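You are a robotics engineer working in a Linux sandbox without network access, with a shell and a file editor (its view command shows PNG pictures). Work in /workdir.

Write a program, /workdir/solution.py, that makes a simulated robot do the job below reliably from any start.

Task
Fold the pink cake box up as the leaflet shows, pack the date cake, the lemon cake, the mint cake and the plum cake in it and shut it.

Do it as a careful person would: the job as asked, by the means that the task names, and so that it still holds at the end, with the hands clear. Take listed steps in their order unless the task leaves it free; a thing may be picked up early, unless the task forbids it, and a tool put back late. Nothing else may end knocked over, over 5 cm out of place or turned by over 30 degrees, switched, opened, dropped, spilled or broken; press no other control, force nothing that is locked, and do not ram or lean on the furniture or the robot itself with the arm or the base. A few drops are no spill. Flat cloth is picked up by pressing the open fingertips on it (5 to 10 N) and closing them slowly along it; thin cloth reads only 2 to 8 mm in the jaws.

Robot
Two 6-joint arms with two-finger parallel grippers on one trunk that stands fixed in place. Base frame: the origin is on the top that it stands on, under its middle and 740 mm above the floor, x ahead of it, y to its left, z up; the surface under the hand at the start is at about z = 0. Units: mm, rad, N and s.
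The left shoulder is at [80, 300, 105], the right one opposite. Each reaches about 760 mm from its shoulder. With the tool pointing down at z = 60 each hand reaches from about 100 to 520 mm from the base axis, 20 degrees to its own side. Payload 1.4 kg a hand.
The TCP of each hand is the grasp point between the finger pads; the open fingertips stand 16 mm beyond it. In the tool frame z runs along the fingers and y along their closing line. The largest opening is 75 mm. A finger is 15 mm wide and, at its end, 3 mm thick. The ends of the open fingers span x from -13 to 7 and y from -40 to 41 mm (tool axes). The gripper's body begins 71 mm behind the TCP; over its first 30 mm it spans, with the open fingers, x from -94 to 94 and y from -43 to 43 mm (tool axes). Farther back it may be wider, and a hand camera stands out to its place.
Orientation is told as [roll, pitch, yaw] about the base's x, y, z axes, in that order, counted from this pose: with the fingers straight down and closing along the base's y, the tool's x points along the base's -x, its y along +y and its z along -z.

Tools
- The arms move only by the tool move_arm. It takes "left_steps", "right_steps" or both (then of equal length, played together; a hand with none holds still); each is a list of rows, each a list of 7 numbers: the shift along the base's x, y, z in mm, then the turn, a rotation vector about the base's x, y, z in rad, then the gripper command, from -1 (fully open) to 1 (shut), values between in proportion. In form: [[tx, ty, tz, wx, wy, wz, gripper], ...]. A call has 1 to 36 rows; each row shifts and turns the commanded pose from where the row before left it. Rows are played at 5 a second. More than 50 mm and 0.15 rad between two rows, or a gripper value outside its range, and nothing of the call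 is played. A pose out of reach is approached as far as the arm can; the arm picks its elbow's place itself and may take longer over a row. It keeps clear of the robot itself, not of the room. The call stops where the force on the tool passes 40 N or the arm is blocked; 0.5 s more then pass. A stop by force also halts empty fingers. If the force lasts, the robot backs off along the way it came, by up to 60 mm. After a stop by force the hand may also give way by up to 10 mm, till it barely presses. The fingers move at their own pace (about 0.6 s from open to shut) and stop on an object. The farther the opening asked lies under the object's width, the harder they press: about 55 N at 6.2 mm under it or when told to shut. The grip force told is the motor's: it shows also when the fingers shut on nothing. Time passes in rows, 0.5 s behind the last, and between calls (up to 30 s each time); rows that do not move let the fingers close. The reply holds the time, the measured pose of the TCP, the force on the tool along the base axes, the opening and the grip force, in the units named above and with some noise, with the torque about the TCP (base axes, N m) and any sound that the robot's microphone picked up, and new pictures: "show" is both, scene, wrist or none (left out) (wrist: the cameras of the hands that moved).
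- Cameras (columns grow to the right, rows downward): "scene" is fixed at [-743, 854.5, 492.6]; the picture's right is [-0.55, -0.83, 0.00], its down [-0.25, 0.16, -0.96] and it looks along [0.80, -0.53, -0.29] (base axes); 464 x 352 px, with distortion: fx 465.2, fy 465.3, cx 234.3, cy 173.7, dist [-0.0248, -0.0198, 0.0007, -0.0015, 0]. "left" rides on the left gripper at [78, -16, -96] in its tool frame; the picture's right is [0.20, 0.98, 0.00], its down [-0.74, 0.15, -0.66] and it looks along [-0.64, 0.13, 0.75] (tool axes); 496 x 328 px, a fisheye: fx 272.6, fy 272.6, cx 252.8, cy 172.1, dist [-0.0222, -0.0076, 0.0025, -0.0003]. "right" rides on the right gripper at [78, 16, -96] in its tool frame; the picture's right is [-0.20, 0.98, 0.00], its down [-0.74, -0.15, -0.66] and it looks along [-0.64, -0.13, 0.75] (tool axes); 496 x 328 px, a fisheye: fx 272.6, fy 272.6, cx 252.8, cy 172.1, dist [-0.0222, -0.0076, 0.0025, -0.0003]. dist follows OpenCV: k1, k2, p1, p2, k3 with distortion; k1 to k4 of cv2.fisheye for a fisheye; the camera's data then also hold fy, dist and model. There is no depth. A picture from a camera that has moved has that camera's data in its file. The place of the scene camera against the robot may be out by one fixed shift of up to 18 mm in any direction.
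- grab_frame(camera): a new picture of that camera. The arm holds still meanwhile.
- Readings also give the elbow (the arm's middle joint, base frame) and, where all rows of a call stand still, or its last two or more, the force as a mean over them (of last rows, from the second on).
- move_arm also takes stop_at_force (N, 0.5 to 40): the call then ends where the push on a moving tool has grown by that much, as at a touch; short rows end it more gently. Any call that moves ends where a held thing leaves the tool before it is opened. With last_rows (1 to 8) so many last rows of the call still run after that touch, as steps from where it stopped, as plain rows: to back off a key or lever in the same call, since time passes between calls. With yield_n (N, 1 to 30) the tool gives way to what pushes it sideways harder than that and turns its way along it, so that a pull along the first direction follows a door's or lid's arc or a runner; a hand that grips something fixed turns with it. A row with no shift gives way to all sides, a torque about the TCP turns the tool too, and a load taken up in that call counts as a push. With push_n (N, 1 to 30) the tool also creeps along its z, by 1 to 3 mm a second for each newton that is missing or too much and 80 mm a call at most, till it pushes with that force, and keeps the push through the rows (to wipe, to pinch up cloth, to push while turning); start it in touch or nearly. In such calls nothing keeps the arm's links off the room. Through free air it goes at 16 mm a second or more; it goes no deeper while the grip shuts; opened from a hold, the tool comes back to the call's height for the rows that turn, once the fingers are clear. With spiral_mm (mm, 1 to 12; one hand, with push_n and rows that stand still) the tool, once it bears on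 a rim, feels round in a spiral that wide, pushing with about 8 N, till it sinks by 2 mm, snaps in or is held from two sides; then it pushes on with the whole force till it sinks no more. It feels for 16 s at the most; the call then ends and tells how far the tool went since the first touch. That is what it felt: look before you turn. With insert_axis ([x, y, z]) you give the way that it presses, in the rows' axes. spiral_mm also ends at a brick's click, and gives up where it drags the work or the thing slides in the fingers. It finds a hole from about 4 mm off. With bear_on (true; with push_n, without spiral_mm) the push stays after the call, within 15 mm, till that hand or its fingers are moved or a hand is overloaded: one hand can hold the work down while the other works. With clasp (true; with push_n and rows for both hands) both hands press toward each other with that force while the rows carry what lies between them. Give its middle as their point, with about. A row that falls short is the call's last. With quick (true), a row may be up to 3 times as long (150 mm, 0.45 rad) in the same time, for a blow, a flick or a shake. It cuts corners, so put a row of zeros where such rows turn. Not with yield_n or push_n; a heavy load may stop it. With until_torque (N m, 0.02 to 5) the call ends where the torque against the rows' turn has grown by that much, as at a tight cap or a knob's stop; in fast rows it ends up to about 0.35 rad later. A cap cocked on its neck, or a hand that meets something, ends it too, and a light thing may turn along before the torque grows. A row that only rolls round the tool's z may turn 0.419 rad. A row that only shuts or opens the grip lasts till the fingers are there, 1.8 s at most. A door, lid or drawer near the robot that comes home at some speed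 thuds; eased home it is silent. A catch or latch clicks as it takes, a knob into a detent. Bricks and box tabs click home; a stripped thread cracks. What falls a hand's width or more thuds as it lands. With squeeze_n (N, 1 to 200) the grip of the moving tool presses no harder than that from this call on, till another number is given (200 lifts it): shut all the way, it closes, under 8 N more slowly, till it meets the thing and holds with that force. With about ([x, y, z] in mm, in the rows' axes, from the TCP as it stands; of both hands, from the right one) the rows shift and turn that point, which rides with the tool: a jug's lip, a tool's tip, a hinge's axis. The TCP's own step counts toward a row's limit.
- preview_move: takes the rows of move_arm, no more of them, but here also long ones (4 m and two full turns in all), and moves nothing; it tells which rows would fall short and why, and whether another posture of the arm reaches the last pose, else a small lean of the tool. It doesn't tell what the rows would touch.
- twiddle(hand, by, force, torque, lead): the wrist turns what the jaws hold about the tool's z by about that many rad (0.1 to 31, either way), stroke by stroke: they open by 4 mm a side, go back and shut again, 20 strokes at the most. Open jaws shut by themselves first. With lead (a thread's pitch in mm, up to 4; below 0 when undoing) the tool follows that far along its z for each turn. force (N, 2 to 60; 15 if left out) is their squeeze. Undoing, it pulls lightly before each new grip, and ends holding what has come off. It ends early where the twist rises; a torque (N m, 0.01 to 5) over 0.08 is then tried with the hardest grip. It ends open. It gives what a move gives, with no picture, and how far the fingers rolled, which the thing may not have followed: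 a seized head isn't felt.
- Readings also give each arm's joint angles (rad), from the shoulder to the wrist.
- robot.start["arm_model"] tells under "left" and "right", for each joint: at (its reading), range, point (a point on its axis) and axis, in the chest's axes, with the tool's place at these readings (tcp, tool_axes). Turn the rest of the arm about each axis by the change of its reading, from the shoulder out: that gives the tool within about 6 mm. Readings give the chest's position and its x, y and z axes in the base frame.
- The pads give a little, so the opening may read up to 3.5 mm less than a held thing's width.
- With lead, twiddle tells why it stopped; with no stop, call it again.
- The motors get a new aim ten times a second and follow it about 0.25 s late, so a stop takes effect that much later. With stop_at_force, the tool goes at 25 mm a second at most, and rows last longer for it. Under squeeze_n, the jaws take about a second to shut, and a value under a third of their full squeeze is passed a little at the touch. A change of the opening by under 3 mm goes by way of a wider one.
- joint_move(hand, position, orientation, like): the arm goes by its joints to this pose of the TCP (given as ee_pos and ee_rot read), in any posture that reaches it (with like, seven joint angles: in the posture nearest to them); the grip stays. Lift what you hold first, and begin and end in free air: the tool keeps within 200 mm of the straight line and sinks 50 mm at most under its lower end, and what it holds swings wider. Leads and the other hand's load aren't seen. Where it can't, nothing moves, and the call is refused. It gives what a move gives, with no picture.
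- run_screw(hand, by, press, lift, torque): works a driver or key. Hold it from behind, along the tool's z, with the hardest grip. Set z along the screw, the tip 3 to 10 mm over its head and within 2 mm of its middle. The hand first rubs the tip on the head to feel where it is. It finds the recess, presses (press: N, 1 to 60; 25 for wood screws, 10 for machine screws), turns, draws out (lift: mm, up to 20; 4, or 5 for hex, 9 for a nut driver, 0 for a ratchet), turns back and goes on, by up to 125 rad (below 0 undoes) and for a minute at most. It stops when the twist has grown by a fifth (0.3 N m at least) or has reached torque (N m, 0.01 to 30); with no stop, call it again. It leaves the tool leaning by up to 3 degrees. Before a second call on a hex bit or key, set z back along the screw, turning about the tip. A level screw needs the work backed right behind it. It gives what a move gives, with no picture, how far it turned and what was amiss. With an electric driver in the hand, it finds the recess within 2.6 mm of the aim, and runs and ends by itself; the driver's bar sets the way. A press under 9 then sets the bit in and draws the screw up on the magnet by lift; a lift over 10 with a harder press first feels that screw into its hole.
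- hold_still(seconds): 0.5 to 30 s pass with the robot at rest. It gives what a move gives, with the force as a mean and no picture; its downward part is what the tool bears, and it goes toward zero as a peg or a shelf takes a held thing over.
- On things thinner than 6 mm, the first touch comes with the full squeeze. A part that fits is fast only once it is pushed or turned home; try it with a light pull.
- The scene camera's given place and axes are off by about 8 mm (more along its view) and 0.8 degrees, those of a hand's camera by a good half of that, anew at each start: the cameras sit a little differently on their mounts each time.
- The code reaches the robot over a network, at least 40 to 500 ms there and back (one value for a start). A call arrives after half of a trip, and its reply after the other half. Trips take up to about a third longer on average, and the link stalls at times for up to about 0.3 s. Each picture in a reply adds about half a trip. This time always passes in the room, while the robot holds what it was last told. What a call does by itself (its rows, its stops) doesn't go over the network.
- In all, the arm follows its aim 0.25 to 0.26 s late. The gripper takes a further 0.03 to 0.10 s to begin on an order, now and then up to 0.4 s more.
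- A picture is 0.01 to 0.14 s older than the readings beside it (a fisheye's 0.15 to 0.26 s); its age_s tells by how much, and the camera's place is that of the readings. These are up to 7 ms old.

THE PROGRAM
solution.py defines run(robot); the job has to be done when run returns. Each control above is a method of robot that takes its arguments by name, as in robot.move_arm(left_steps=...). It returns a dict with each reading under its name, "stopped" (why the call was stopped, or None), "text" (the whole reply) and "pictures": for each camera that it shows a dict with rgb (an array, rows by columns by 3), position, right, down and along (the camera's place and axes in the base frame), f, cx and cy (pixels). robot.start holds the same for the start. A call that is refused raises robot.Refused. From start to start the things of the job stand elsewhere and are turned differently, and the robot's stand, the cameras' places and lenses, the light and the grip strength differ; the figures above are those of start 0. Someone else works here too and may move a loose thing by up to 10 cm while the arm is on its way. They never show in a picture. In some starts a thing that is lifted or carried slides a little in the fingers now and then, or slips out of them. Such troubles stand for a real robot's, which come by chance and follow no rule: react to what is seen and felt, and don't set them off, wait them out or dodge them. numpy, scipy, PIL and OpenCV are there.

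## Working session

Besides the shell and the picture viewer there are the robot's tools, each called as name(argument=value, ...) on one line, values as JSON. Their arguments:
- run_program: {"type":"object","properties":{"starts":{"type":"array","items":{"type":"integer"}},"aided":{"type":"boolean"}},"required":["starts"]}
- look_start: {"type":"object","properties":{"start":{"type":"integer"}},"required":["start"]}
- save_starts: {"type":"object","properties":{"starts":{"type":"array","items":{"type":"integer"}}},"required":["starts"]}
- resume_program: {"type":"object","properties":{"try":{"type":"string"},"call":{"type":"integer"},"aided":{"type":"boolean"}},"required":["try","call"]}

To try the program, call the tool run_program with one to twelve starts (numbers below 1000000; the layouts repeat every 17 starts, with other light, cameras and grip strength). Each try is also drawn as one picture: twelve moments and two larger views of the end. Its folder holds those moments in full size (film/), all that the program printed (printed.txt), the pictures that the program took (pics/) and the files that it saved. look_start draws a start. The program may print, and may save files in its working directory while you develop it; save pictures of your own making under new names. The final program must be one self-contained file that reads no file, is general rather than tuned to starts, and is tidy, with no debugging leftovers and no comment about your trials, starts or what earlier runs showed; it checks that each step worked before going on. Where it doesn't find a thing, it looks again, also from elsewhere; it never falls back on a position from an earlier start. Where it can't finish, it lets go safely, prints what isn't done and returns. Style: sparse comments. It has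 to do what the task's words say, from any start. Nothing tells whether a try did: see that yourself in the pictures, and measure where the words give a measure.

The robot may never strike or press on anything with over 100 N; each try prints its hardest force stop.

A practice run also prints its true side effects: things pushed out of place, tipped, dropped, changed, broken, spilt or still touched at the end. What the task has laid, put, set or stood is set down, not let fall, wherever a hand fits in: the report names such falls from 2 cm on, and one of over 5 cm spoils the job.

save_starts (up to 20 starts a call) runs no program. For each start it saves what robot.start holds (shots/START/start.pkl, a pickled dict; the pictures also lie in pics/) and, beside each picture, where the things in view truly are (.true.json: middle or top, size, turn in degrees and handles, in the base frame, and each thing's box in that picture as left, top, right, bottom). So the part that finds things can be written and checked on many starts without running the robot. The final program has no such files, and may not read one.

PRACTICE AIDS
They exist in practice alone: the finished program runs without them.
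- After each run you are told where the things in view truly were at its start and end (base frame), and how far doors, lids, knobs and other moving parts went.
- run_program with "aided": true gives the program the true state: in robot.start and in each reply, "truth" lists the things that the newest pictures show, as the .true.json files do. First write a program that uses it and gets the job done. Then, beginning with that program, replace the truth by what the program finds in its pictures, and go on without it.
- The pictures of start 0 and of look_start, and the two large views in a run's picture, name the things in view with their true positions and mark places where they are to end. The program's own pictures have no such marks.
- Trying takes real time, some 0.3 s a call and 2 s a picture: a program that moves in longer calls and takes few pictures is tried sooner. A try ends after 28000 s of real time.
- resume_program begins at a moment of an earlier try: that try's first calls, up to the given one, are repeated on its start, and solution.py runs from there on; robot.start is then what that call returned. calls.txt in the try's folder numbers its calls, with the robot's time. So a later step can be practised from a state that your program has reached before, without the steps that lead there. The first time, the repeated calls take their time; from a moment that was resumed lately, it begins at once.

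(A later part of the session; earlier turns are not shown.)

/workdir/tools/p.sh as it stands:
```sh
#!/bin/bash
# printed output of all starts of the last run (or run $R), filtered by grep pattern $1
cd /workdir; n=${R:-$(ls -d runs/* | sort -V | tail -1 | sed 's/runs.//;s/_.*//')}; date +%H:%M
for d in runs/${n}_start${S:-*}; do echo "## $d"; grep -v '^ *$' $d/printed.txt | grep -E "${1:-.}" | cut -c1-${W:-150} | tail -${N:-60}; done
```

run_program(starts=[2,5,14,15,16,20,32,33], aided=true)

```text
start 2: the program ran to its end; ended at 295 s after 111 calls; force stops 0; side effects: none; picture: runs/118_start2/film.png
truly, at the start (base frame, mm): pink cake box middle [257.0, 213.0, 2.0], turned 95.0 degrees; date cake middle [646.0, 188.0, 20.0], turned -128.0 degrees; pink cake box inside top [255.0, 212.0, 3.0], turned 95.0 degrees; lemon cake middle [587.0, 121.0, 20.0], turned -132.0 degrees; mint cake middle [654.0, 61.0, 20.0], turned -128.0 degrees; plum cake middle [714.0, 129.0, 20.0], turned -140.0 degrees; pink cake box right front ear middle [359.0, 328.0, 2.0], turned to -0.0 degrees (shut 90.0, open 0.0); pink cake box wall top middle [394.0, 226.0, 2.0], turned to -0.0 degrees (shut 90.0, open 0.0); pink cake box inner wall middle [421.0, 228.0, 2.0], turned to 0.0 degrees (shut 90.0, open 0.0); pink cake box front wall middle [367.0, 223.0, 2.0], turned to -0.0 degrees (shut 90.0, open 0.0); pink cake box right side middle [247.0, 318.0, 2.0], turned to 0.0 degrees (shut 90.0, open 0.0); cake box leaflet middle [503.0, -147.0, 133.0], turned 176.0 degrees; pink cake box left front ear middle [379.0, 118.0, 2.0], turned to -0.0 degrees (shut 90.0, open 0.0); pink cake box left side middle [267.0, 107.0, 2.0], turned to 0.0 degrees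 (shut 90.0, open 0.0); pink cake box right back ear middle [137.0, 307.0, 2.0], turned to 0.0 degrees (shut 90.0, open 0.0); pink cake box back wall middle [147.0, 202.0, 2.0], turned to -0.0 degrees (shut 90.0, open 0.0)
truly, at the end (base frame, mm): pink cake box middle [257.0, 212.0, 2.0], turned 95.0 degrees; date cake middle [291.0, 182.0, 14.0], turned -174.0 degrees; pink cake box inside top [255.0, 212.0, 3.0], turned 95.0 degrees; lemon cake middle [289.0, 246.0, 14.0], turned -177.0 degrees; mint cake middle [217.0, 239.0, 14.0], turned -173.0 degrees; plum cake middle [233.0, 164.0, 14.0], turned -82.0 degrees; pink cake box right side middle [247.0, 318.0, 2.0], turned to 0.0 degrees (shut 90.0, open 0.0); pink cake box front wall middle [367.0, 223.0, 2.0], turned to 0.0 degrees (shut 90.0, open 0.0); pink cake box wall top middle [394.0, 226.0, 2.0], turned to -0.0 degrees (shut 90.0, open 0.0); pink cake box left side middle [267.0, 107.0, 2.0], turned to 0.0 degrees (shut 90.0, open 0.0); pink cake box right front ear middle [359.0, 328.0, 2.0], turned to 0.0 degrees (shut 90.0, open 0.0); pink cake box back wall middle [147.0, 202.0, 2.0], turned to 0.0 degrees (shut 90.0, open 0.0); pink cake box inner wall middle [421.0, 228.0, 2.0], turned to -0.0 degrees (shut 90.0, open 0.0); pink cake box right back ear middle [137.0, 307.0, 2.0], turned to 0.0 degrees (shut 90.0, open 0.0); pink cake box left front ear middle [379.0, 118.0, 2.0], turned to 0.0 degrees (shut 90.0, open 0.0); pink cake box left back ear middle [157.0, 97.0, 2.0], turned to 0.0 degrees (shut 90.0, open 0.0)
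truly, parts that move: pink cake box right front ear turns from 90 (shut) to 0 (open) degrees: -0 at the start, -0 to -0 on the way, 0 at the end; pink cake box wall top turns from 90 (shut) to 0 (open) degrees: -0 at the start, -0 to -0 on the way, -0 at the end; pink cake box inner wall turns from 90 (shut) to 0 (open) degrees: 0 at the start, 0 to 0 on the way, -0 at the end; pink cake box front wall turns from 90 (shut) to 0 (open) degrees: -0 at the start, -0 to -0 on the way, 0 at the end; pink cake box right side turns from 90 (shut) to 0 (open) degrees: 0 at the start, 0 to 0 on the way, 0 at the end; pink cake box left front ear turns from 90 (shut) to 0 (open) degrees: -0 at the start, -0 to -0 on the way, 0 at the end; pink cake box left side turns from 90 (shut) to 0 (open) degrees: 0 at the start, 0 to 0 on the way, 0 at the end; pink cake box right back ear turns from 90 (shut) to 0 (open) degrees: 0 at the start, 0 to 0 on the way, 0 at the end

start 5: the program ran to its end; ended at 261 s after 102 calls; force stops 0; side effects: none; picture: runs/118_start5/film.png
truly, at the start (base frame, mm): pink cake box middle [365.0, 193.0, 2.0], turned 60.0 degrees; date cake middle [601.0, 187.0, 20.0], turned -45.0 degrees; pink cake box inside top [363.0, 194.0, 3.0], turned 60.0 degrees; lemon cake middle [660.0, 119.0, 20.0], turned -49.0 degrees; mint cake middle [728.0, 178.0, 20.0], turned -45.0 degrees; plum cake middle [669.0, 246.0, 20.0], turned -57.0 degrees; pink cake box right side middle [418.0, 285.0, 2.0], turned to 0.0 degrees (shut 90.0, open 0.0); pink cake box right back ear middle [322.0, 340.0, 2.0], turned to 0.0 degrees (shut 90.0, open 0.0); pink cake box back wall middle [269.0, 249.0, 2.0], turned to -0.0 degrees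 (shut 90.0, open 0.0); pink cake box right front ear middle [515.0, 228.0, 2.0], turned to -0.0 degrees (shut 90.0, open 0.0); pink cake box front wall middle [461.0, 138.0, 2.0], turned to -0.0 degrees (shut 90.0, open 0.0); cake box leaflet middle [539.0, -149.0, 133.0], turned 177.0 degrees; pink cake box right lid wing middle [223.0, 386.0, 2.0], turned to 0.0 degrees (shut 90.0, open 0.0); pink cake box wall top middle [484.0, 124.0, 2.0], turned to -0.0 degrees (shut 90.0, open 0.0); pink cake box left side middle [312.0, 102.0, 2.0], turned to -0.0 degrees (shut 90.0, open 0.0); pink cake box lid middle [178.0, 301.0, 2.0], turned to 0.0 degrees (shut 90.0, open 0.0)
truly, at the end (base frame, mm): pink cake box middle [268.0, 202.0, 2.0], turned 53.0 degrees; date cake middle [312.0, 206.0, 14.0], turned -37.0 degrees; pink cake box inside top [266.0, 203.0, 3.0], turned 53.0 degrees; lemon cake middle [322.0, 221.0, 36.0], turned 58.0 degrees; mint cake middle [226.0, 191.0, 14.0], turned -127.0 degrees; plum cake middle [282.0, 162.0, 14.0], turned -35.0 degrees; pink cake box front wall middle [357.0, 136.0, 2.0], turned to 0.1 degrees (shut 90.0, open 0.0); pink cake box wall top middle [379.0, 120.0, 2.0], turned to -0.0 degrees (shut 90.0, open 0.0); pink cake box left side middle [205.0, 117.0, 2.0], turned to 0.2 degrees (shut 90.0, open 0.0); pink cake box right side middle [331.0, 287.0, 2.0], turned to 0.2 degrees (shut 90.0, open 0.0); pink cake box left front ear middle [295.0, 51.0, 2.0], turned to 0.2 degrees (shut 90.0, open 0.0); pink cake box inner wall middle [400.0, 104.0, 2.0], turned to -0.1 degrees (shut 90.0, open 0.0); pink cake box right front ear middle [421.0, 220.0, 2.0], turned to 0.0 degrees (shut 90.0, open 0.0); pink cake box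 back wall middle [179.0, 268.0, 2.0], turned to 0.1 degrees (shut 90.0, open 0.0); pink cake box left back ear middle [116.0, 183.0, 2.0], turned to 0.2 degrees (shut 90.0, open 0.0); pink cake box right back ear middle [242.0, 353.0, 2.0], turned to 0.2 degrees (shut 90.0, open 0.0)
truly, parts that move: pink cake box right side turns from 90 (shut) to 0 (open) degrees: 0 at the start, 0 to 0.2 on the way, 0.2 at the end; pink cake box right back ear turns from 90 (shut) to 0 (open) degrees: 0 at the start, 0 to 0.2 on the way, 0.2 at the end; pink cake box back wall turns from 90 (shut) to 0 (open) degrees: -0 at the start, -0 to 0.1 on the way, 0.1 at the end; pink cake box right front ear turns from 90 (shut) to 0 (open) degrees: -0 at the start, -0 to -0 on the way, 0 at the end; pink cake box front wall turns from 90 (shut) to 0 (open) degrees: -0 at the start, -0 to 0.1 on the way, 0.1 at the end; pink cake box right lid wing turns from 90 (shut) to 0 (open) degrees: 0 at the start, 0 to 0 on the way, 0 at the end; pink cake box wall top turns from 90 (shut) to 0 (open) degrees: -0 at the start, -0 to -0 on the way, -0 at the end; pink cake box left side turns from 90 (shut) to 0 (open) degrees: -0 at the start, -0 to 0.2 on the way, 0.2 at the end

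start 14: the program ran to its end; ended at 222 s after 81 calls; force stops 0; side effects: none; picture: runs/118_start14/film.png
truly, at the start (base frame, mm): pink cake box middle [296.0, 135.0, 2.0], turned 127.0 degrees; date cake middle [734.0, 243.0, 20.0], turned 161.0 degrees; pink cake box inside top [294.0, 134.0, 3.0], turned 127.0 degrees; lemon cake middle [651.0, 278.0, 20.0], turned 157.0 degrees; mint cake middle [616.0, 195.0, 20.0], turned 161.0 degrees; plum cake middle [699.0, 160.0, 20.0], turned 149.0 degrees; pink cake box inner wall middle [428.0, 234.0, 2.0], turned to 0.0 degrees (shut 90.0, open 0.0); pink cake box right front ear middle [322.0, 287.0, 2.0], turned to -0.0 degrees (shut 90.0, open 0.0); pink cake box wall top middle [406.0, 218.0, 2.0], turned to -0.0 degrees (shut 90.0, open 0.0); pink cake box front wall middle [384.0, 202.0, 2.0], turned to -0.0 degrees (shut 90.0, open 0.0); pink cake box right side middle [232.0, 220.0, 2.0], turned to 0.0 degrees (shut 90.0, open 0.0); pink cake box left front ear middle [449.0, 118.0, 2.0], turned to -0.0 degrees (shut 90.0, open 0.0); cake box leaflet middle [608.0, -163.0, 133.0], turned -170.0 degrees; pink cake box left side middle [359.0, 51.0, 2.0], turned to 0.0 degrees (shut 90.0, open 0.0); cake board middle [675.0, 219.0, 5.0], turned 157.0 degrees; pink cake box right back ear middle [144.0, 153.0, 2.0], turned to 0.0 degrees (shut 90.0, open 0.0)
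truly, at the end (base frame, mm): pink cake box middle [296.0, 135.0, 2.0], turned 127.0 degrees; date cake middle [283.0, 84.0, 14.0], turned -142.0 degrees; pink cake box inside top [295.0, 134.0, 3.0], turned 127.0 degrees; lemon cake middle [343.0, 129.0, 14.0], turned 128.0 degrees; mint cake middle [303.0, 179.0, 14.0], turned -144.0 degrees; plum cake middle [261.0, 141.0, 14.0], turned -144.0 degrees; pink cake box left side middle [360.0, 50.0, 2.0], turned to 0.0 degrees (shut 90.0, open 0.0); pink cake box front wall middle [385.0, 201.0, 2.0], turned to 0.0 degrees (shut 90.0, open 0.0); pink cake box left front ear middle [449.0, 117.0, 2.0], turned to 0.0 degrees (shut 90.0, open 0.0); pink cake box back wall middle [208.0, 68.0, 2.0], turned to 0.0 degrees (shut 90.0, open 0.0); pink cake box left back ear middle [271.0, -16.0, 2.0], turned to 0.0 degrees (shut 90.0, open 0.0); pink cake box wall top middle [407.0, 217.0, 2.0], turned to -0.0 degrees (shut 90.0, open 0.0); pink cake box left lid wing middle [178.0, -73.0, 2.0], turned to 0.0 degrees (shut 90.0, open 0.0); pink cake box right side middle [233.0, 219.0, 2.0], turned to 0.0 degrees (shut 90.0, open 0.0); pink cake box inner wall middle [429.0, 233.0, 2.0], turned to -0.0 degrees (shut 90.0, open 0.0); pink cake box right front ear middle [323.0, 286.0, 2.0], turned to 0.0 degrees (shut 90.0, open 0.0)
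truly, parts that move: pink cake box inner wall turns from 90 (shut) to 0 (open) degrees: 0 at the start, 0 to 0 on the way, -0 at the end; pink cake box right front ear turns from 90 (shut) to 0 (open) degrees: -0 at the start, -0 to -0 on the way, 0 at the end; pink cake box wall top turns from 90 (shut) to 0 (open) degrees: -0 at the start, -0 to -0 on the way, -0 at the end; pink cake box front wall turns from 90 (shut) to 0 (open) degrees: -0 at the start, -0 to -0 on the way, 0 at the end; pink cake box right side turns from 90 (shut) to 0 (open) degrees: 0 at the start, 0 to 0 on the way, 0 at the end; pink cake box left front ear turns from 90 (shut) to 0 (open) degrees: -0 at the start, -0 to -0 on the way, 0 at the end; pink cake box left side turns from 90 (shut) to 0 (open) degrees: 0 at the start, 0 to 0 on the way, 0 at the end; pink cake box right back ear turns from 90 (shut) to 0 (open) degrees: 0 at the start, 0 to 0 on the way, 0 at the end

start 15: the program ran to its end; ended at 388 s after 130 calls; force stops 0; side effects: cake board tipped; cake board on the floor; cake board was pushed out of place; picture: runs/118_start15/film.png
truly, at the start (base frame, mm): pink cake box middle [299.0, 209.0, 2.0], turned 99.0 degrees; date cake middle [778.0, 272.0, 20.0], turned -173.0 degrees; pink cake box inside top [298.0, 209.0, 3.0], turned 99.0 degrees; lemon cake middle [688.0, 267.0, 20.0], turned -177.0 degrees; mint cake middle [692.0, 177.0, 20.0], turned -173.0 degrees; plum cake middle [782.0, 182.0, 20.0], turned 175.0 degrees; pink cake box right front ear middle [394.0, 331.0, 2.0], turned to -0.0 degrees (shut 90.0, open 0.0); pink cake box front wall middle [409.0, 226.0, 2.0], turned to -0.0 degrees (shut 90.0, open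 0.0); pink cake box wall top middle [436.0, 231.0, 2.0], turned to -0.0 degrees (shut 90.0, open 0.0); pink cake box inner wall middle [462.0, 235.0, 2.0], turned to 0.0 degrees (shut 90.0, open 0.0); pink cake box right side middle [283.0, 313.0, 2.0], turned to 0.0 degrees (shut 90.0, open 0.0); pink cake box left front ear middle [427.0, 122.0, 2.0], turned to -0.0 degrees (shut 90.0, open 0.0); pink cake box left side middle [316.0, 105.0, 2.0], turned to 0.0 degrees (shut 90.0, open 0.0); pink cake box right back ear middle [174.0, 296.0, 2.0], turned to 0.0 degrees (shut 90.0, open 0.0); pink cake box back wall middle [190.0, 191.0, 2.0], turned to -0.0 degrees (shut 90.0, open 0.0); pink cake box left back ear middle [207.0, 87.0, 2.0], turned to 0.0 degrees (shut 90.0, open 0.0)
truly, at the end (base frame, mm): pink cake box middle [300.0, 209.0, 2.0], turned 99.0 degrees; date cake middle [332.0, 193.0, 25.0], turned 99.0 degrees; pink cake box inside top [298.0, 209.0, 3.0], turned 99.0 degrees; lemon cake middle [324.0, 244.0, 14.0], turned 100.0 degrees; mint cake middle [253.0, 231.0, 14.0], turned 102.0 degrees; plum cake middle [268.0, 170.0, 14.0], turned -80.0 degrees; pink cake box left side middle [316.0, 104.0, 2.0], turned to 0.0 degrees (shut 90.0, open 0.0); pink cake box front wall middle [409.0, 226.0, 2.0], turned to 0.0 degrees (shut 90.0, open 0.0); pink cake box left front ear middle [427.0, 122.0, 2.0], turned to 0.0 degrees (shut 90.0, open 0.0); pink cake box wall top middle [436.0, 231.0, 2.0], turned to -0.0 degrees (shut 90.0, open 0.0); pink cake box back wall middle [190.0, 191.0, 2.0], turned to 0.0 degrees (shut 90.0, open 0.0); pink cake box left back ear middle [207.0, 87.0, 2.0], turned to 0.0 degrees (shut 90.0, open 0.0); pink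 cake box inner wall middle [463.0, 235.0, 2.0], turned to -0.0 degrees (shut 90.0, open 0.0); pink cake box right side middle [283.0, 313.0, 2.0], turned to 0.0 degrees (shut 90.0, open 0.0); pink cake box right front ear middle [394.0, 331.0, 2.0], turned to 0.0 degrees (shut 90.0, open 0.0); pink cake box right back ear middle [174.0, 296.0, 2.0], turned to 0.0 degrees (shut 90.0, open 0.0)
truly, parts that move: pink cake box right front ear turns from 90 (shut) to 0 (open) degrees: -0 at the start, -0 to -0 on the way, 0 at the end; pink cake box front wall turns from 90 (shut) to 0 (open) degrees: -0 at the start, -0 to -0 on the way, 0 at the end; pink cake box wall top turns from 90 (shut) to 0 (open) degrees: -0 at the start, -0 to -0 on the way, -0 at the end; pink cake box inner wall turns from 90 (shut) to 0 (open) degrees: 0 at the start, 0 to 0 on the way, -0 at the end; pink cake box right side turns from 90 (shut) to 0 (open) degrees: 0 at the start, 0 to 0 on the way, 0 at the end; pink cake box left front ear turns from 90 (shut) to 0 (open) degrees: -0 at the start, -0 to -0 on the way, 0 at the end; pink cake box left side turns from 90 (shut) to 0 (open) degrees: 0 at the start, 0 to 0 on the way, 0 at the end; pink cake box right back ear turns from 90 (shut) to 0 (open) degrees: 0 at the start, 0 to 0 on the way, 0 at the end

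start 16: the program ran to its end; ended at 492 s after 187 calls; force stops 1, the hardest at 40 N; side effects: none; picture: runs/118_start16/film.png
truly, at the start (base frame, mm): pink cake box middle [359.0, 147.0, 2.0], turned 102.0 degrees; date cake middle [735.0, 186.0, 20.0], turned -138.0 degrees; pink cake box inside top [357.0, 147.0, 3.0], turned 102.0 degrees; lemon cake middle [664.0, 131.0, 20.0], turned -142.0 degrees; mint cake middle [719.0, 60.0, 20.0], turned -138.0 degrees; plum cake middle [790.0, 115.0, 20.0], turned -150.0 degrees; pink cake box right front ear middle [447.0, 273.0, 2.0], turned to -0.0 degrees (shut 90.0, open 0.0); pink cake box right side middle [337.0, 251.0, 2.0], turned to 0.0 degrees (shut 90.0, open 0.0); pink cake box front wall middle [467.0, 169.0, 2.0], turned to -0.0 degrees (shut 90.0, open 0.0); pink cake box wall top middle [494.0, 175.0, 2.0], turned to -0.0 degrees (shut 90.0, open 0.0); pink cake box inner wall middle [520.0, 180.0, 2.0], turned to 0.0 degrees (shut 90.0, open 0.0); pink cake box right back ear middle [229.0, 228.0, 2.0], turned to 0.0 degrees (shut 90.0, open 0.0); cake box leaflet middle [597.0, -164.0, 133.0], turned 173.0 degrees; pink cake box back wall middle [250.0, 125.0, 2.0], turned to -0.0 degrees (shut 90.0, open 0.0); pink cake box left front ear middle [490.0, 66.0, 2.0], turned to -0.0 degrees (shut 90.0, open 0.0); pink cake box left side middle [380.0, 43.0, 2.0], turned to 0.0 degrees (shut 90.0, open 0.0)
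truly, at the end (base frame, mm): pink cake box middle [359.0, 147.0, 2.0], turned 102.0 degrees; date cake middle [384.0, 122.0, 14.0], turned -79.0 degrees; pink cake box inside top [357.0, 147.0, 3.0], turned 102.0 degrees; lemon cake middle [378.0, 187.0, 14.0], turned 101.0 degrees; mint cake middle [323.0, 170.0, 14.0], turned -79.0 degrees; plum cake middle [797.0, 122.0, 20.0], turned -161.0 degrees; pink cake box right side middle [337.0, 251.0, 2.0], turned to 0.0 degrees (shut 90.0, open 0.0); pink cake box left back ear middle [272.0, 22.0, 2.0], turned to 0.0 degrees (shut 90.0, open 0.0); pink cake box right front ear middle [447.0, 273.0, 2.0], turned to 0.0 degrees (shut 90.0, open 0.0); pink cake box front wall middle [467.0, 169.0, 2.0], turned to 0.0 degrees (shut 90.0, open 0.0); pink cake box left lid wing middle [163.0, 9.0, 2.0], turned to 0.0 degrees (shut 90.0, open 0.0); pink cake box right back ear middle [229.0, 228.0, 2.0], turned to 0.0 degrees (shut 90.0, open 0.0); pink cake box left side middle [380.0, 43.0, 2.0], turned to 0.0 degrees (shut 90.0, open 0.0); pink cake box wall top middle [494.0, 175.0, 2.0], turned to 0.0 degrees (shut 90.0, open 0.0); pink cake box inner wall middle [520.0, 180.0, 2.0], turned to 0.0 degrees (shut 90.0, open 0.0); pink cake box back wall middle [250.0, 125.0, 2.0], turned to 0.0 degrees (shut 90.0, open 0.0)
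truly, parts that move: pink cake box right front ear turns from 90 (shut) to 0 (open) degrees: -0 at the start, -0 to -0 on the way, 0 at the end; pink cake box right side turns from 90 (shut) to 0 (open) degrees: 0 at the start, 0 to 0 on the way, 0 at the end; pink cake box front wall turns from 90 (shut) to 0 (open) degrees: -0 at the start, -0 to -0 on the way, 0 at the end; pink cake box wall top turns from 90 (shut) to 0 (open) degrees: -0 at the start, -0 to -0 on the way, 0 at the end; pink cake box inner wall turns from 90 (shut) to 0 (open) degrees: 0 at the start, 0 to 0 on the way, 0 at the end; pink cake box right back ear turns from 90 (shut) to 0 (open) degrees: 0 at the start, 0 to 0 on the way, 0 at the end; pink cake box back wall turns from 90 (shut) to 0 (open) degrees: -0 at the start, -0 to -0 on the way, 0 at the end; pink cake box left front ear turns from 90 (shut) to 0 (open) degrees: -0 at the start, -0 to -0 on the way, 0 at the end

start 20: the program ran to its end; ended at 213 s after 84 calls; force stops 0; side effects: none; picture: runs/118_start20/film.png
truly, at the start (base frame, mm): pink cake box middle [346.0, -94.0, 2.0], turned 36.0 degrees; date cake middle [527.0, -320.0, 20.0], turned -72.0 degrees; pink cake box inside top [345.0, -92.0, 3.0], turned 36.0 degrees; lemon cake middle [549.0, -407.0, 20.0], turned -76.0 degrees; mint cake middle [636.0, -386.0, 20.0], turned -72.0 degrees; plum cake middle [615.0, -299.0, 20.0], turned -84.0 degrees; pink cake box right lid wing middle [295.0, 140.0, 2.0], turned to 0.0 degrees (shut 90.0, open 0.0); cake box leaflet middle [311.0, -592.0, 133.0], turned 129.0 degrees; pink cake box right back ear middle [367.0, 57.0, 2.0], turned to 0.0 degrees (shut 90.0, open 0.0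); pink cake box lid flap middle [160.0, 163.0, 2.0], turned to 0.0 degrees (shut 90.0, open 0.0); pink cake box lid middle [219.0, 81.0, 2.0], turned to -0.0 degrees (shut 90.0, open 0.0); pink cake box back wall middle [281.0, -4.0, 2.0], turned to -0.0 degrees (shut 90.0, open 0.0); pink cake box right side middle [432.0, -32.0, 2.0], turned to 0.0 degrees (shut 90.0, open 0.0); pink cake box left lid wing middle [140.0, 28.0, 2.0], turned to 0.0 degrees (shut 90.0, open 0.0); pink cake box left back ear middle [196.0, -66.0, 2.0], turned to 0.0 degrees (shut 90.0, open 0.0); pink cake box right front ear middle [497.0, -123.0, 2.0], turned to -0.0 degrees (shut 90.0, open 0.0)
truly, at the end (base frame, mm): pink cake box middle [346.0, -94.0, 2.0], turned 36.0 degrees; date cake middle [385.0, -100.0, 14.0], turned -144.0 degrees; pink cake box inside top [345.0, -92.0, 3.0], turned 36.0 degrees; lemon cake middle [347.0, -47.0, 14.0], turned -146.0 degrees; mint cake middle [295.0, -88.0, 14.0], turned 37.0 degrees; plum cake middle [337.0, -146.0, 14.0], turned -54.0 degrees; pink cake box right side middle [432.0, -32.0, 2.0], turned to 0.0 degrees (shut 90.0, open 0.0); pink cake box back wall middle [281.0, -4.0, 2.0], turned to 0.0 degrees (shut 90.0, open 0.0); pink cake box right back ear middle [367.0, 57.0, 2.0], turned to 0.0 degrees (shut 90.0, open 0.0); pink cake box left lid wing middle [140.0, 28.0, 2.0], turned to 0.0 degrees (shut 90.0, open 0.0); pink cake box lid middle [219.0, 81.0, 2.0], turned to -0.0 degrees (shut 90.0, open 0.0); pink cake box lid flap middle [160.0, 163.0, 2.0], turned to 0.0 degrees (shut 90.0, open 0.0); pink cake box left side middle [260.0, -156.0, 2.0], turned to 0.0 degrees (shut 90.0, open 0.0); pink cake box front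 wall middle [411.0, -184.0, 2.0], turned to 0.0 degrees (shut 90.0, open 0.0); pink cake box right front ear middle [497.0, -123.0, 2.0], turned to 0.0 degrees (shut 90.0, open 0.0); pink cake box left back ear middle [196.0, -66.0, 2.0], turned to 0.0 degrees (shut 90.0, open 0.0)
truly, parts that move: pink cake box right lid wing turns from 90 (shut) to 0 (open) degrees: 0 at the start, 0 to 0 on the way, 0 at the end; pink cake box right back ear turns from 90 (shut) to 0 (open) degrees: 0 at the start, 0 to 0 on the way, 0 at the end; pink cake box lid flap turns from 90 (shut) to 0 (open) degrees: 0 at the start, 0 to 0 on the way, 0 at the end; pink cake box lid turns from 90 (shut) to 0 (open) degrees: -0 at the start, -0 to -0 on the way, -0 at the end; pink cake box back wall turns from 90 (shut) to 0 (open) degrees: -0 at the start, -0 to -0 on the way, 0 at the end; pink cake box right side turns from 90 (shut) to 0 (open) degrees: 0 at the start, 0 to 0 on the way, 0 at the end; pink cake box left lid wing turns from 90 (shut) to 0 (open) degrees: 0 at the start, 0 to 0 on the way, 0 at the end; pink cake box left back ear turns from 90 (shut) to 0 (open) degrees: 0 at the start, 0 to 0 on the way, 0 at the end

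start 32: the program ran to its end; ended at 325 s after 128 calls; force stops 0; side effects: none; picture: runs/118_start32/film.png
truly, at the start (base frame, mm): pink cake box middle [299.0, 209.0, 2.0], turned 99.0 degrees; date cake middle [778.0, 272.0, 20.0], turned -173.0 degrees; pink cake box inside top [298.0, 209.0, 3.0], turned 99.0 degrees; lemon cake middle [688.0, 267.0, 20.0], turned -177.0 degrees; mint cake middle [692.0, 177.0, 20.0], turned -173.0 degrees; plum cake middle [782.0, 182.0, 20.0], turned 175.0 degrees; pink cake box right front ear middle [394.0, 331.0, 2.0], turned to -0.0 degrees (shut 90.0, open 0.0); pink cake box front wall middle [409.0, 226.0, 2.0], turned to -0.0 degrees (shut 90.0, open 0.0); pink cake box wall top middle [436.0, 231.0, 2.0], turned to -0.0 degrees (shut 90.0, open 0.0); pink cake box inner wall middle [462.0, 235.0, 2.0], turned to 0.0 degrees (shut 90.0, open 0.0); pink cake box right side middle [283.0, 313.0, 2.0], turned to 0.0 degrees (shut 90.0, open 0.0); pink cake box left front ear middle [427.0, 122.0, 2.0], turned to -0.0 degrees (shut 90.0, open 0.0); pink cake box left side middle [316.0, 105.0, 2.0], turned to 0.0 degrees (shut 90.0, open 0.0); pink cake box right back ear middle [174.0, 296.0, 2.0], turned to 0.0 degrees (shut 90.0, open 0.0); pink cake box back wall middle [190.0, 191.0, 2.0], turned to -0.0 degrees (shut 90.0, open 0.0); pink cake box left back ear middle [207.0, 87.0, 2.0], turned to 0.0 degrees (shut 90.0, open 0.0)
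truly, at the end (base frame, mm): pink cake box middle [300.0, 209.0, 2.0], turned 99.0 degrees; date cake middle [254.0, 244.0, 14.0], turned 100.0 degrees; pink cake box inside top [298.0, 209.0, 3.0], turned 99.0 degrees; lemon cake middle [323.0, 254.0, 14.0], turned 99.0 degrees; mint cake middle [330.0, 183.0, 14.0], turned 100.0 degrees; plum cake middle [774.0, 131.0, 18.0], turned -145.0 degrees; pink cake box front wall middle [409.0, 226.0, 2.0], turned to 0.0 degrees (shut 90.0, open 0.0); pink cake box left front ear middle [427.0, 122.0, 2.0], turned to 0.0 degrees (shut 90.0, open 0.0); pink cake box left side middle [316.0, 104.0, 2.0], turned to 0.0 degrees (shut 90.0, open 0.0); pink cake box wall top middle [436.0, 231.0, 2.0], turned to -0.0 degrees (shut 90.0, open 0.0); pink cake box inner wall middle [463.0, 235.0, 2.0], turned to -0.0 degrees (shut 90.0, open 0.0); pink cake box right front ear middle [394.0, 331.0, 2.0], turned to 0.0 degrees (shut 90.0, open 0.0); pink cake box right side middle [283.0, 313.0, 2.0], turned to 0.0 degrees (shut 90.0, open 0.0); pink cake box back wall middle [190.0, 191.0, 2.0], turned to 0.0 degrees (shut 90.0, open 0.0); pink cake box left back ear middle [207.0, 87.0, 2.0], turned to 0.0 degrees (shut 90.0, open 0.0); pink cake box right back ear middle [174.0, 296.0, 2.0], turned to 0.0 degrees (shut 90.0, open 0.0)
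truly, parts that move: pink cake box right front ear turns from 90 (shut) to 0 (open) degrees: -0 at the start, -0 to -0 on the way, 0 at the end; pink cake box front wall turns from 90 (shut) to 0 (open) degrees: -0 at the start, -0 to -0 on the way, 0 at the end; pink cake box wall top turns from 90 (shut) to 0 (open) degrees: -0 at the start, -0 to -0 on the way, -0 at the end; pink cake box inner wall turns from 90 (shut) to 0 (open) degrees: 0 at the start, 0 to 0 on the way, -0 at the end; pink cake box right side turns from 90 (shut) to 0 (open) degrees: 0 at the start, 0 to 0 on the way, 0 at the end; pink cake box left front ear turns from 90 (shut) to 0 (open) degrees: -0 at the start, -0 to -0 on the way, 0 at the end; pink cake box left side turns from 90 (shut) to 0 (open) degrees: 0 at the start, 0 to 0 on the way, 0 at the end; pink cake box right back ear turns from 90 (shut) to 0 (open) degrees: 0 at the start, 0 to 0 on the way, 0 at the end

start 33: the program ran to its end; ended at 260 s after 105 calls; force stops 0; side effects: none; picture: runs/118_start33/film.png
truly, at the start (base frame, mm): pink cake box middle [359.0, 147.0, 2.0], turned 102.0 degrees; date cake middle [735.0, 186.0, 20.0], turned -138.0 degrees; pink cake box inside top [357.0, 147.0, 3.0], turned 102.0 degrees; lemon cake middle [664.0, 131.0, 20.0], turned -142.0 degrees; mint cake middle [719.0, 60.0, 20.0], turned -138.0 degrees; plum cake middle [790.0, 115.0, 20.0], turned -150.0 degrees; pink cake box right front ear middle [447.0, 273.0, 2.0], turned to -0.0 degrees (shut 90.0, open 0.0); pink cake box right side middle [337.0, 251.0, 2.0], turned to 0.0 degrees (shut 90.0, open 0.0); pink cake box front wall middle [467.0, 169.0, 2.0], turned to -0.0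 degrees (shut 90.0, open 0.0); pink cake box wall top middle [494.0, 175.0, 2.0], turned to -0.0 degrees (shut 90.0, open 0.0); pink cake box inner wall middle [520.0, 180.0, 2.0], turned to 0.0 degrees (shut 90.0, open 0.0); pink cake box right back ear middle [229.0, 228.0, 2.0], turned to 0.0 degrees (shut 90.0, open 0.0); cake box leaflet middle [597.0, -164.0, 133.0], turned 173.0 degrees; pink cake box back wall middle [250.0, 125.0, 2.0], turned to -0.0 degrees (shut 90.0, open 0.0); pink cake box left front ear middle [490.0, 66.0, 2.0], turned to -0.0 degrees (shut 90.0, open 0.0); pink cake box left side middle [380.0, 43.0, 2.0], turned to 0.0 degrees (shut 90.0, open 0.0)
truly, at the end (base frame, mm): pink cake box middle [359.0, 147.0, 2.0], turned 102.0 degrees; date cake middle [745.0, 199.0, 20.0], turned -143.0 degrees; pink cake box inside top [357.0, 147.0, 3.0], turned 102.0 degrees; lemon cake middle [350.0, 186.0, 14.0], turned -72.0 degrees; mint cake middle [719.0, 60.0, 20.0], turned -138.0 degrees; plum cake middle [790.0, 115.0, 20.0], turned -150.0 degrees; pink cake box right front ear middle [447.0, 273.0, 2.0], turned to 0.0 degrees (shut 90.0, open 0.0); pink cake box front wall middle [467.0, 169.0, 2.0], turned to -0.0 degrees (shut 90.0, open 0.0); pink cake box right side middle [337.0, 251.0, 2.0], turned to 0.0 degrees (shut 90.0, open 0.0); pink cake box wall top middle [494.0, 175.0, 2.0], turned to -0.0 degrees (shut 90.0, open 0.0); pink cake box left back ear middle [272.0, 22.0, 2.0], turned to 0.0 degrees (shut 90.0, open 0.0); pink cake box inner wall middle [520.0, 180.0, 2.0], turned to -0.0 degrees (shut 90.0, open 0.0); pink cake box left lid wing middle [163.0, 9.0, 2.0], turned to -0.0 degrees (shut 90.0, open 0.0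); pink cake box left side middle [380.0, 44.0, 2.0], turned to 0.0 degrees (shut 90.0, open 0.0); pink cake box left front ear middle [490.0, 66.0, 2.0], turned to -0.0 degrees (shut 90.0, open 0.0); pink cake box right back ear middle [229.0, 228.0, 2.0], turned to 0.0 degrees (shut 90.0, open 0.0)
truly, parts that move: pink cake box right front ear turns from 90 (shut) to 0 (open) degrees: -0 at the start, -0 to -0 on the way, 0 at the end; pink cake box right side turns from 90 (shut) to 0 (open) degrees: 0 at the start, 0 to 0 on the way, 0 at the end; pink cake box front wall turns from 90 (shut) to 0 (open) degrees: -0 at the start, -0 to -0 on the way, -0 at the end; pink cake box wall top turns from 90 (shut) to 0 (open) degrees: -0 at the start, -0 to -0 on the way, -0 at the end; pink cake box inner wall turns from 90 (shut) to 0 (open) degrees: 0 at the start, 0 to 0 on the way, -0 at the end; pink cake box right back ear turns from 90 (shut) to 0 (open) degrees: 0 at the start, 0 to 0 on the way, 0 at the end; pink cake box back wall turns from 90 (shut) to 0 (open) degrees: -0 at the start, -0 to -0 on the way, 0 at the end; pink cake box left front ear turns from 90 (shut) to 0 (open) degrees: -0 at the start, -0 to -0 on the way, -0 at the end
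```

```bash
cd /workdir && N=40 W=150 tools/p.sh 'shove|carry|TROUBLE|END|DONE|stopped|Error'
```

```text
07:40
## runs/118_start14
  carry mint left (29,32,0) tilt 30
DONE pack 1 #42 t114 cpu35 {}
  carry lemon left (29,-32,-0) tilt 36
DONE pack 2 #52 t138 cpu36 {}
  carry plum left (-35,32,0) tilt 50
DONE pack 3 #63 t166 cpu38 {}
  shove date r671 (90, 8, 58, 26, 18, 95)
  carry date left (-35,-38,0) tilt 46
DONE pack 4 #81 t221 cpu44 {}
END ok
## runs/118_start15
  carry lemon left (29,32,0) tilt 46
  carry lemon left (29,32,-0) tilt 0
DONE pack 1 #51 t145 cpu36 {}
  carry mint left (-35,32,0) tilt 50
DONE pack 2 #61 t175 cpu38 {}
  shove date r709 (90, 8, 63, 26, 6, 30)
  shove date r711 (90, 8, 67, 26, 6, 30)
  shove date r702 (90, 8, 63, 26, 18, 75)
  shove date r676 (-90, 16, 63, 26, 6, 95)
  carry date left (29,-32,0) tilt 50
DONE pack 3 #91 t270 cpu49 {}
  shove plum r719 (-90, 0, 63, 26, -8, 52)
  shove plum r705 (90, 8, 63, 26, 18, 95)
  shove plum r679 (-90, 16, 63, 26, 18, 95)
  carry plum left (289,-1,-14) tilt 46
  carry plum left (-35,-32,0) tilt 22
DONE pack 4 #130 t387 cpu61 {}
END ok
## runs/118_start16
  shove lemon r647 (-90, -8, 50, 26, -8, 30)
  shove lemon r652 (-90, -8, 50, 26, -8, 30)
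  shove lemon r655 (-90, -8, 50, 26, -8, 30)
  shove lemon r648 (-90, -8, 50, 26, -8, 30)
  shove lemon r653 (-90, -8, 50, 26, -8, 30)
  carry lemon left (29,32,-0) tilt 50
   #59 stopped in row 10 (left hand): the force on the tool passed its limit at 40 N (the readings are from after the stop)
  TROUBLE #59 the left arm was stopped in row 10 (left hand): the force on the tool passed its limit at  ['pack', 'carry', 'carry', 'follow', 'play']
  carry lemon left (29,32,0) tilt 46
DONE pack 1 #74 t229 cpu52 {}
  shove date r704 (90, 8, 67, 26, 18, 95)
  shove date r678 (90, 16, 63, 26, 18, 30)
  carry date left (29,-32,0) tilt 50
  carry date left (29,-32,0) tilt 50
  carry lemon left (29,32,-0) tilt 0
DONE pack 2 #117 t339 cpu65 {}
  shove mint r728 (-90, 0, 67, 26, 6, 30)
  shove mint r722 (-90, 0, 63, 26, 18, 95)
  shove mint r715 (90, 8, 67, 26, 18, 95)
  carry mint left (-35,32,0) tilt 50
DONE pack 3 #142 t411 cpu72 {}
  TROUBLE #142 a cake lies out of reach ['pack', 'plan_shove']
  TROUBLE #147 a cake lies out of reach ['pack', 'plan_shove']
  TROUBLE #154 a cake lies out of reach ['pack', 'plan_shove']
  TROUBLE #161 a cake lies out of reach ['pack', 'plan_shove']
  TROUBLE #168 a cake lies out of reach ['pack', 'plan_shove']
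  TROUBLE #175 a cake lies out of reach ['pack', 'plan_shove']
  TROUBLE #182 a cake lies out of reach ['pack', 'plan_shove']
END Traceback (most recent call last):
    if s.L.reply['time'] > s.limit or s.rounds > 6: raise RuntimeError('dev limit')
RuntimeError: dev limit
## runs/118_start2
  carry lemon left (29,32,0) tilt 30
DONE pack 1 #42 t118 cpu34 {}
  carry date left (29,-32,-0) tilt 41
DONE pack 2 #52 t144 cpu35 {}
  carry mint left (-35,32,0) tilt 46
DONE pack 3 #62 t173 cpu37 {}
  shove plum r689 (90, -8, 50, 26, -8, 30)
  shove plum r677 (90, 8, 67, 26, 18, 95)
  carry plum left (-35,-38,-0) tilt 50
  carry mint left (-35,32,0) tilt 0
   #98 stopped in row 6 (left hand): the held thing left the tool
  carry mint left (-35,32,0) tilt 0
DONE pack 4 #111 t295 cpu53 {}
END ok
## runs/118_start20
  carry date right (29,32,0) tilt 12
DONE pack 1 #43 t120 cpu36 {}
  carry lemon right (-35,32,0) tilt 22
DONE pack 2 #54 t144 cpu38 {}
  carry plum right (29,-32,0) tilt 36
DONE pack 3 #64 t167 cpu39 {}
  carry mint right (-35,-32,-0) tilt 41
  carry mint right (-35,-32,-0) tilt 0
DONE pack 4 #84 t212 cpu41 {}
END ok
## runs/118_start32
  carry lemon left (29,32,0) tilt 46
DONE pack 1 #42 t118 cpu35 {}
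  carry mint left (29,-32,0) tilt 50
DONE pack 2 #52 t144 cpu36 {}
  shove date r712 (90, 0, 58, 26, 18, 30)
  shove date r712 (90, 8, 67, 26, 18, 95)
  shove date r671 (-90, 8, 58, 26, 18, 95)
  carry date left (-35,32,-0) tilt 46
DONE pack 3 #79 t227 cpu48 {}
  shove plum r733 (-90, 0, 67, 26, 18, 95)
  TROUBLE #83 a cake lies out of reach ['pack', 'plan_shove']
  TROUBLE #88 a cake lies out of reach ['pack', 'plan_shove']
  TROUBLE #95 a cake lies out of reach ['pack', 'plan_shove']
  TROUBLE #102 a cake lies out of reach ['pack', 'plan_shove']
  TROUBLE #109 a cake lies out of reach ['pack', 'plan_shove']
  TROUBLE #116 a cake lies out of reach ['pack', 'plan_shove']
  TROUBLE #123 a cake lies out of reach ['pack', 'plan_shove']
END Traceback (most recent call last):
    if s.L.reply['time'] > s.limit or s.rounds > 6: raise RuntimeError('dev limit')
RuntimeError: dev limit
## runs/118_start33
  shove lemon r646 (-90, -8, 50, 26, -8, 30)
  shove lemon r648 (-90, -8, 50, 26, -8, 30)
  shove lemon r657 (-90, -8, 50, 26, -8, 30)
  carry lemon left (29,32,-0) tilt 50
   #49 stopped in row 11 (left hand): the arm was blocked
  TROUBLE #50 a cake lies out of reach ['pack', 'plan_shove']
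  TROUBLE #55 a cake lies out of reach ['pack', 'plan_shove']
  carry lemon left (-35,32,0) tilt 50
   #63 stopped in row 11 (left hand): the arm was blocked
  TROUBLE #63 the left arm was stopped in row 11 (left hand): the arm was blocked; the commanded pose is ['pack', 'carry', 'carry', 'reach_for', 'reac
  carry lemon left (29,32,0) tilt 50
   #75 stopped in row 8 (left hand): the arm was blocked
  TROUBLE #83 a cake lies out of reach ['pack', 'plan_shove']
  shove lemon r675 (-90, 0, 50, 26, 6, 30)
  carry lemon left (29,32,-0) tilt 50
END Traceback (most recent call last):
    if s.L.reply['time'] > s.limit or s.rounds > 6: raise RuntimeError('dev limit')
RuntimeError: dev limit
## runs/118_start5
  carry date left (29,32,-0) tilt 36
DONE pack 1 #46 t118 cpu37 {}
  carry plum left (29,-32,-0) tilt 50
DONE pack 2 #57 t145 cpu39 {}
  carry lemon left (-35,-32,-0) tilt 46
  carry lemon left (-35,32,-0) tilt 0
DONE pack 3 #77 t194 cpu42 {}
  shove mint r695 (90, 16, 67, 16, 18, 95)
  carry mint left (266,14,6) tilt 50
  carry mint left (-35,-38,-0) tilt 36
DONE pack 4 #102 t261 cpu48 {}
END ok
```

```bash
cd /workdir && S=15 N=200 W=130 tools/p.sh | grep -v 'see l' ; S=5 N=200 W=130 tools/p.sh | grep -v 'see '
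```

```text
07:41
## runs/118_start15
   #0 truth box (299,209,9)
   #28 see r 0.89 h0.5 (299,209,9) d(-0,2,0.1)
   #30 see r 0.91 h0.5 (299,209,9) d(-1,-0,-0.1)
   #32 cake lemon (686,265,1) z13  true [688. 267.   9.] -177.0 
  plan logged 0s (298,209,9) left 0 25 
  carry lemon left (29,32,0) tilt 46
   #34 cake lemon (685,263,0) z9  true [688. 267.   9.] -177.0 
   #34 cake mint (696,171,17) z5  true [692. 177.   9.] -173.0 
   #34 cake plum (780,178,-7) z8  true [782. 182.   9.] 175.0 
   #40 cake lemon (323,247,9) z3 in(29,32,0) true [321. 246.  72.] 102.0 1
   #42 cake lemon (327,256,11) z10 in(33,43,3) true [327. 257.   3.] 101.0 
   #42 cake mint (701,174,7) z5  true [692. 177.   9.] -173.0 
   #42 cake plum (780,180,-6) z9  true [782. 182.   9.] 175.0 
 again pack 1 #42 t124 cpu35 
  carry lemon left (29,32,-0) tilt 0
   #44 cake lemon (326,256,11) z2 in(32,43,2) true [327. 257.   3.] 101.0 
   #49 cake lemon (325,244,9) z3 in(29,32,0) true [330. 257.  71.] 102.0 1
   #51 cake lemon (323,244,9) z12 in(26,30,1) true [324. 244.   3.] 100.0 
   #51 cake mint (702,174,8) z6  true [692. 177.   9.] -173.0 
   #51 cake plum (788,179,-6) z7  true [782. 182.   9.] 175.0 
 again pack 1 #51 t145 cpu36 
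DONE pack 1 #51 t145 cpu36 {}
  carry mint left (-35,32,0) tilt 50
   #53 cake mint (697,177,-1) z6  true [692. 177.   9.] -173.0 
   #53 cake plum (787,180,-5) z6  true [782. 182.   9.] 175.0 
   #59 cake mint (261,240,9) z3 in(-35,32,0) true [260. 240.  76.] 105.0 1
   #61 cake lemon (325,245,6) z-0 in(29,31,-3) true [324. 244.   3.] 100.0 
   #61 cake mint (253,232,12) z8 in(-43,29,3) true [253. 231.   3.] 102.0 
 again pack 2 #61 t175 cpu38 
DONE pack 2 #61 t175 cpu38 {}
  shove date r709 (90, 8, 63, 26, 6, 30)
   #63 cake date (778,267,4) z8  true [778. 272.   9.] -173.0 
   #66 cake date (769,248,10) z6  true [765. 245.   9.] 170.0 
  shove date r711 (90, 8, 67, 26, 6, 30)
   #68 cake date (764,244,-12) z13  true [765. 245.   9.] 170.0 
   #71 cake date (758,220,-6) z11  true [758. 222.   9.] 169.0 
  shove date r702 (90, 8, 63, 26, 18, 75)
   #73 cake date (756,218,-11) z10  true [758. 222.   9.] 169.0 
   #76 cake date (722,161,-19) z7  true [722. 163.   9.] 167.0 
  shove date r676 (-90, 16, 63, 26, 6, 95)
   #78 cake date (724,161,-16) z5  true [722. 163.   9.] 167.0 
   #81 cake date (705,254,-13) z11  true [706. 256.   9.] 168.0 
   #81 cake plum (779,197,39) z4  true [777. 198.   6.] -138.0 10
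  carry date left (29,-32,0) tilt 50
   #83 cake date (707,253,-16) z6  true [706. 256.   9.] 168.0 
   #83 cake plum (772,194,46) z8  true [777. 198.   6.] -138.0 10
   #89 cake date (333,184,9) z3 in(29,-32,-0) true [333. 184.  73.] 102.0 1
   #91 cake date (329,192,7) z12 in(29,-21,-2) true [332. 193.  14.] 98.0 27
   #91 cake lemon (322,246,8) z-1 in(28,32,-0) true [324. 244.   3.] 100.0 
 again pack 3 #91 t270 cpu49 
DONE pack 3 #91 t270 cpu49 {}
  shove plum r719 (-90, 0, 63, 26, -8, 52)
   #93 cake plum (780,196,39) z0  true [777. 198.   6.] -138.0 10
   #96 cake plum (764,264,71) z6  true [758. 263.   9.] -109.0 
  shove plum r705 (90, 8, 63, 26, 18, 95)
   #98 cake plum (757,262,71) z11  true [758. 263.   9.] -109.0 
   #103 cake lemon (327,244,8) z5 in(26,32,-1) true [324. 244.   3.] 100.0 
   #103 cake mint (244,231,11) z-3 in(-44,30,2) true [253. 231.   3.] 102.0 
   #105 cake date (333,192,6) z9 in(28,-23,-2) true [332. 193.  14.] 98.0 27
   #105 cake lemon (325,243,9) z13 in(28,30,0) true [324. 244.   3.] 100.0 
   #105 cake mint (252,231,13) z1 in(-46,29,4) true [253. 231.   3.] 102.0 
   #105 cake plum (728,176,83) z0  true [724. 179.   0.] -101.0 
  shove plum r679 (-90, 16, 63, 26, 18, 95)
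   #107 cake plum (724,178,86) z-2  true [724. 179.   0.] -101.0 
   #109 heard: thud, thud
   #110 cake plum (690,263,79) z-1  true [690. 265.   0.] -99.0 
  carry plum left (289,-1,-14) tilt 46
   #112 cake plum (692,262,75) z-3  true [690. 265.   0.] -99.0 
   #118 cake plum (588,252,-5) z0  true [586. 256.  58.] -90.0 1
   #120 cake plum (582,259,-1) z2  true [582. 259.   0.] -91.0 
 again pack 4 #120 t363 cpu60 
  carry plum left (-35,-32,0) tilt 22
   #122 cake plum (584,257,-3) z-4  true [582. 259.   0.] -91.0 
   #128 cake plum (269,170,9) z3 in(-35,-32,0) true [269. 175.  72.] -79.0 1
   #130 cake date (335,190,9) z-3 in(30,-23,-0) true [332. 193.  14.] 99.0 27
   #130 cake lemon (324,246,10) z-4 in(28,32,1) true [324. 244.   3.] 100.0 
   #130 cake mint (252,232,11) z1 in(-44,30,2) true [253. 231.   3.] 102.0 
   #130 cake plum (267,169,9) z12 in(-38,-34,0) true [268. 170.   3.] -80.0 
 again pack 4 #130 t387 cpu61 
DONE pack 4 #130 t387 cpu61 {}
END ok
07:41
## runs/118_start5
   #0 truth box (365,193,-30)
   #32 cake date (606,172,42) z10  true [601. 187.   9.] -45.0 
   #32 cake lemon (658,104,37) z16  true [660. 119.   9.] -49.0 
   #32 cake mint (738,158,43) z4  true [728. 178.   9.] -45.0 
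   #32 cake plum (681,229,38) z2  true [669. 246.   9.] -57.0 
  slide (371,184,-32) -> (344,171,-32)
  plan logged 1s (345,169,-34) left 0 15 
  carry date left (29,32,-0) tilt 36
   #38 cake date (608,172,44) z11  true [601. 187.   9.] -45.0 
   #38 cake lemon (662,106,39) z13  true [660. 119.   9.] -49.0 
   #38 cake mint (738,159,45) z9  true [728. 178.   9.] -45.0 
   #38 cake plum (678,229,32) z10  true [669. 246.   9.] -57.0 
   #44 cake date (387,179,-34) z3 in(29,32,0) true [382. 190.  66.] -33.0 1
   #46 cake date (387,178,-37) z1 in(29,29,-2) true [379. 189.   3.] -34.0 
 again pack 1 #46 t118 cpu37 
DONE pack 1 #46 t118 cpu37 {}
  carry plum left (29,-32,-0) tilt 50
   #49 cake mint (742,161,45) z4  true [728. 178.   9.] -45.0 
   #49 cake plum (677,230,31) z8  true [669. 246.   9.] -57.0 
   #55 cake plum (351,125,-34) z3 in(29,-32,-0) true [343. 137.  70.] -32.0 1
   #57 cake date (391,179,-34) z-2 in(29,31,-0) true [379. 189.   3.] -34.0 
   #57 cake lemon (646,104,41) z18  true [660. 119.   9.] -49.0 
   #57 cake plum (355,130,-30) z5 in(29,-27,4) true [349. 140.   3.] -30.0 
 again pack 2 #57 t145 cpu39 
DONE pack 2 #57 t145 cpu39 {}
  carry lemon left (-35,-32,-0) tilt 46
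   #59 cake lemon (664,102,40) z12  true [660. 119.   9.] -49.0 
   #59 cake mint (740,158,43) z8  true [728. 178.   9.] -45.0 
   #65 cake lemon (299,161,-34) z3 in(-35,-32,-0) true [290. 172.  64.] 58.0 8
   #67 cake lemon (290,152,-16) z13 in(-38,-48,17) true [289. 165.  25.] 58.0 
 again pack 3 #67 t172 cpu40 
  carry lemon left (-35,32,-0) tilt 0
   #69 cake lemon (301,156,-34) z14 in(-25,-31,0) true [289. 165.  25.] 58.0 
   #75 cake lemon (334,214,-34) z3 in(-35,32,-0) true [327. 226.  75.] 58.0 3
   #77 cake lemon (327,212,-46) z12 in(-40,26,-12) true [322. 221.  25.] 58.0 
 again pack 3 #77 t194 cpu42 
DONE pack 3 #77 t194 cpu42 {}
  shove mint r695 (90, 16, 67, 16, 18, 95)
   #79 cake mint (736,158,39) z8  true [728. 178.   9.] -45.0 
   #82 cake mint (688,85,62) z7  true [685. 109.   9.] -25.0 
  carry mint left (266,14,6) tilt 50
   #84 cake mint (693,90,62) z10  true [685. 109.   9.] -25.0 
   #90 cake mint (575,33,-27) z0  true [538.  64.  10.] -24.0 7
   #92 cake mint (581,36,-29) z-1  true [575.  50.   0.] -24.0 
 again pack 4 #92 t238 cpu46 
  carry mint left (-35,-38,-0) tilt 36
   #94 cake mint (577,34,-28) z2  true [575.  50.   0.] -24.0 
   #100 cake mint (235,181,-40) z3 in(-35,-38,0) true [291. 164.  69.] -121.0 1
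   #102 cake date (321,196,-38) z0 in(29,30,0) true [312. 206.   3.] -37.0 
   #102 cake mint (234,184,-39) z7 in(-30,-34,-1) true [226. 191.   3.] -127.0 
   #102 cake plum (289,154,-38) z2 in(31,-23,1) true [282. 162.   3.] -35.0 
 again pack 4 #102 t261 cpu48 
DONE pack 4 #102 t261 cpu48 {}
END ok
```

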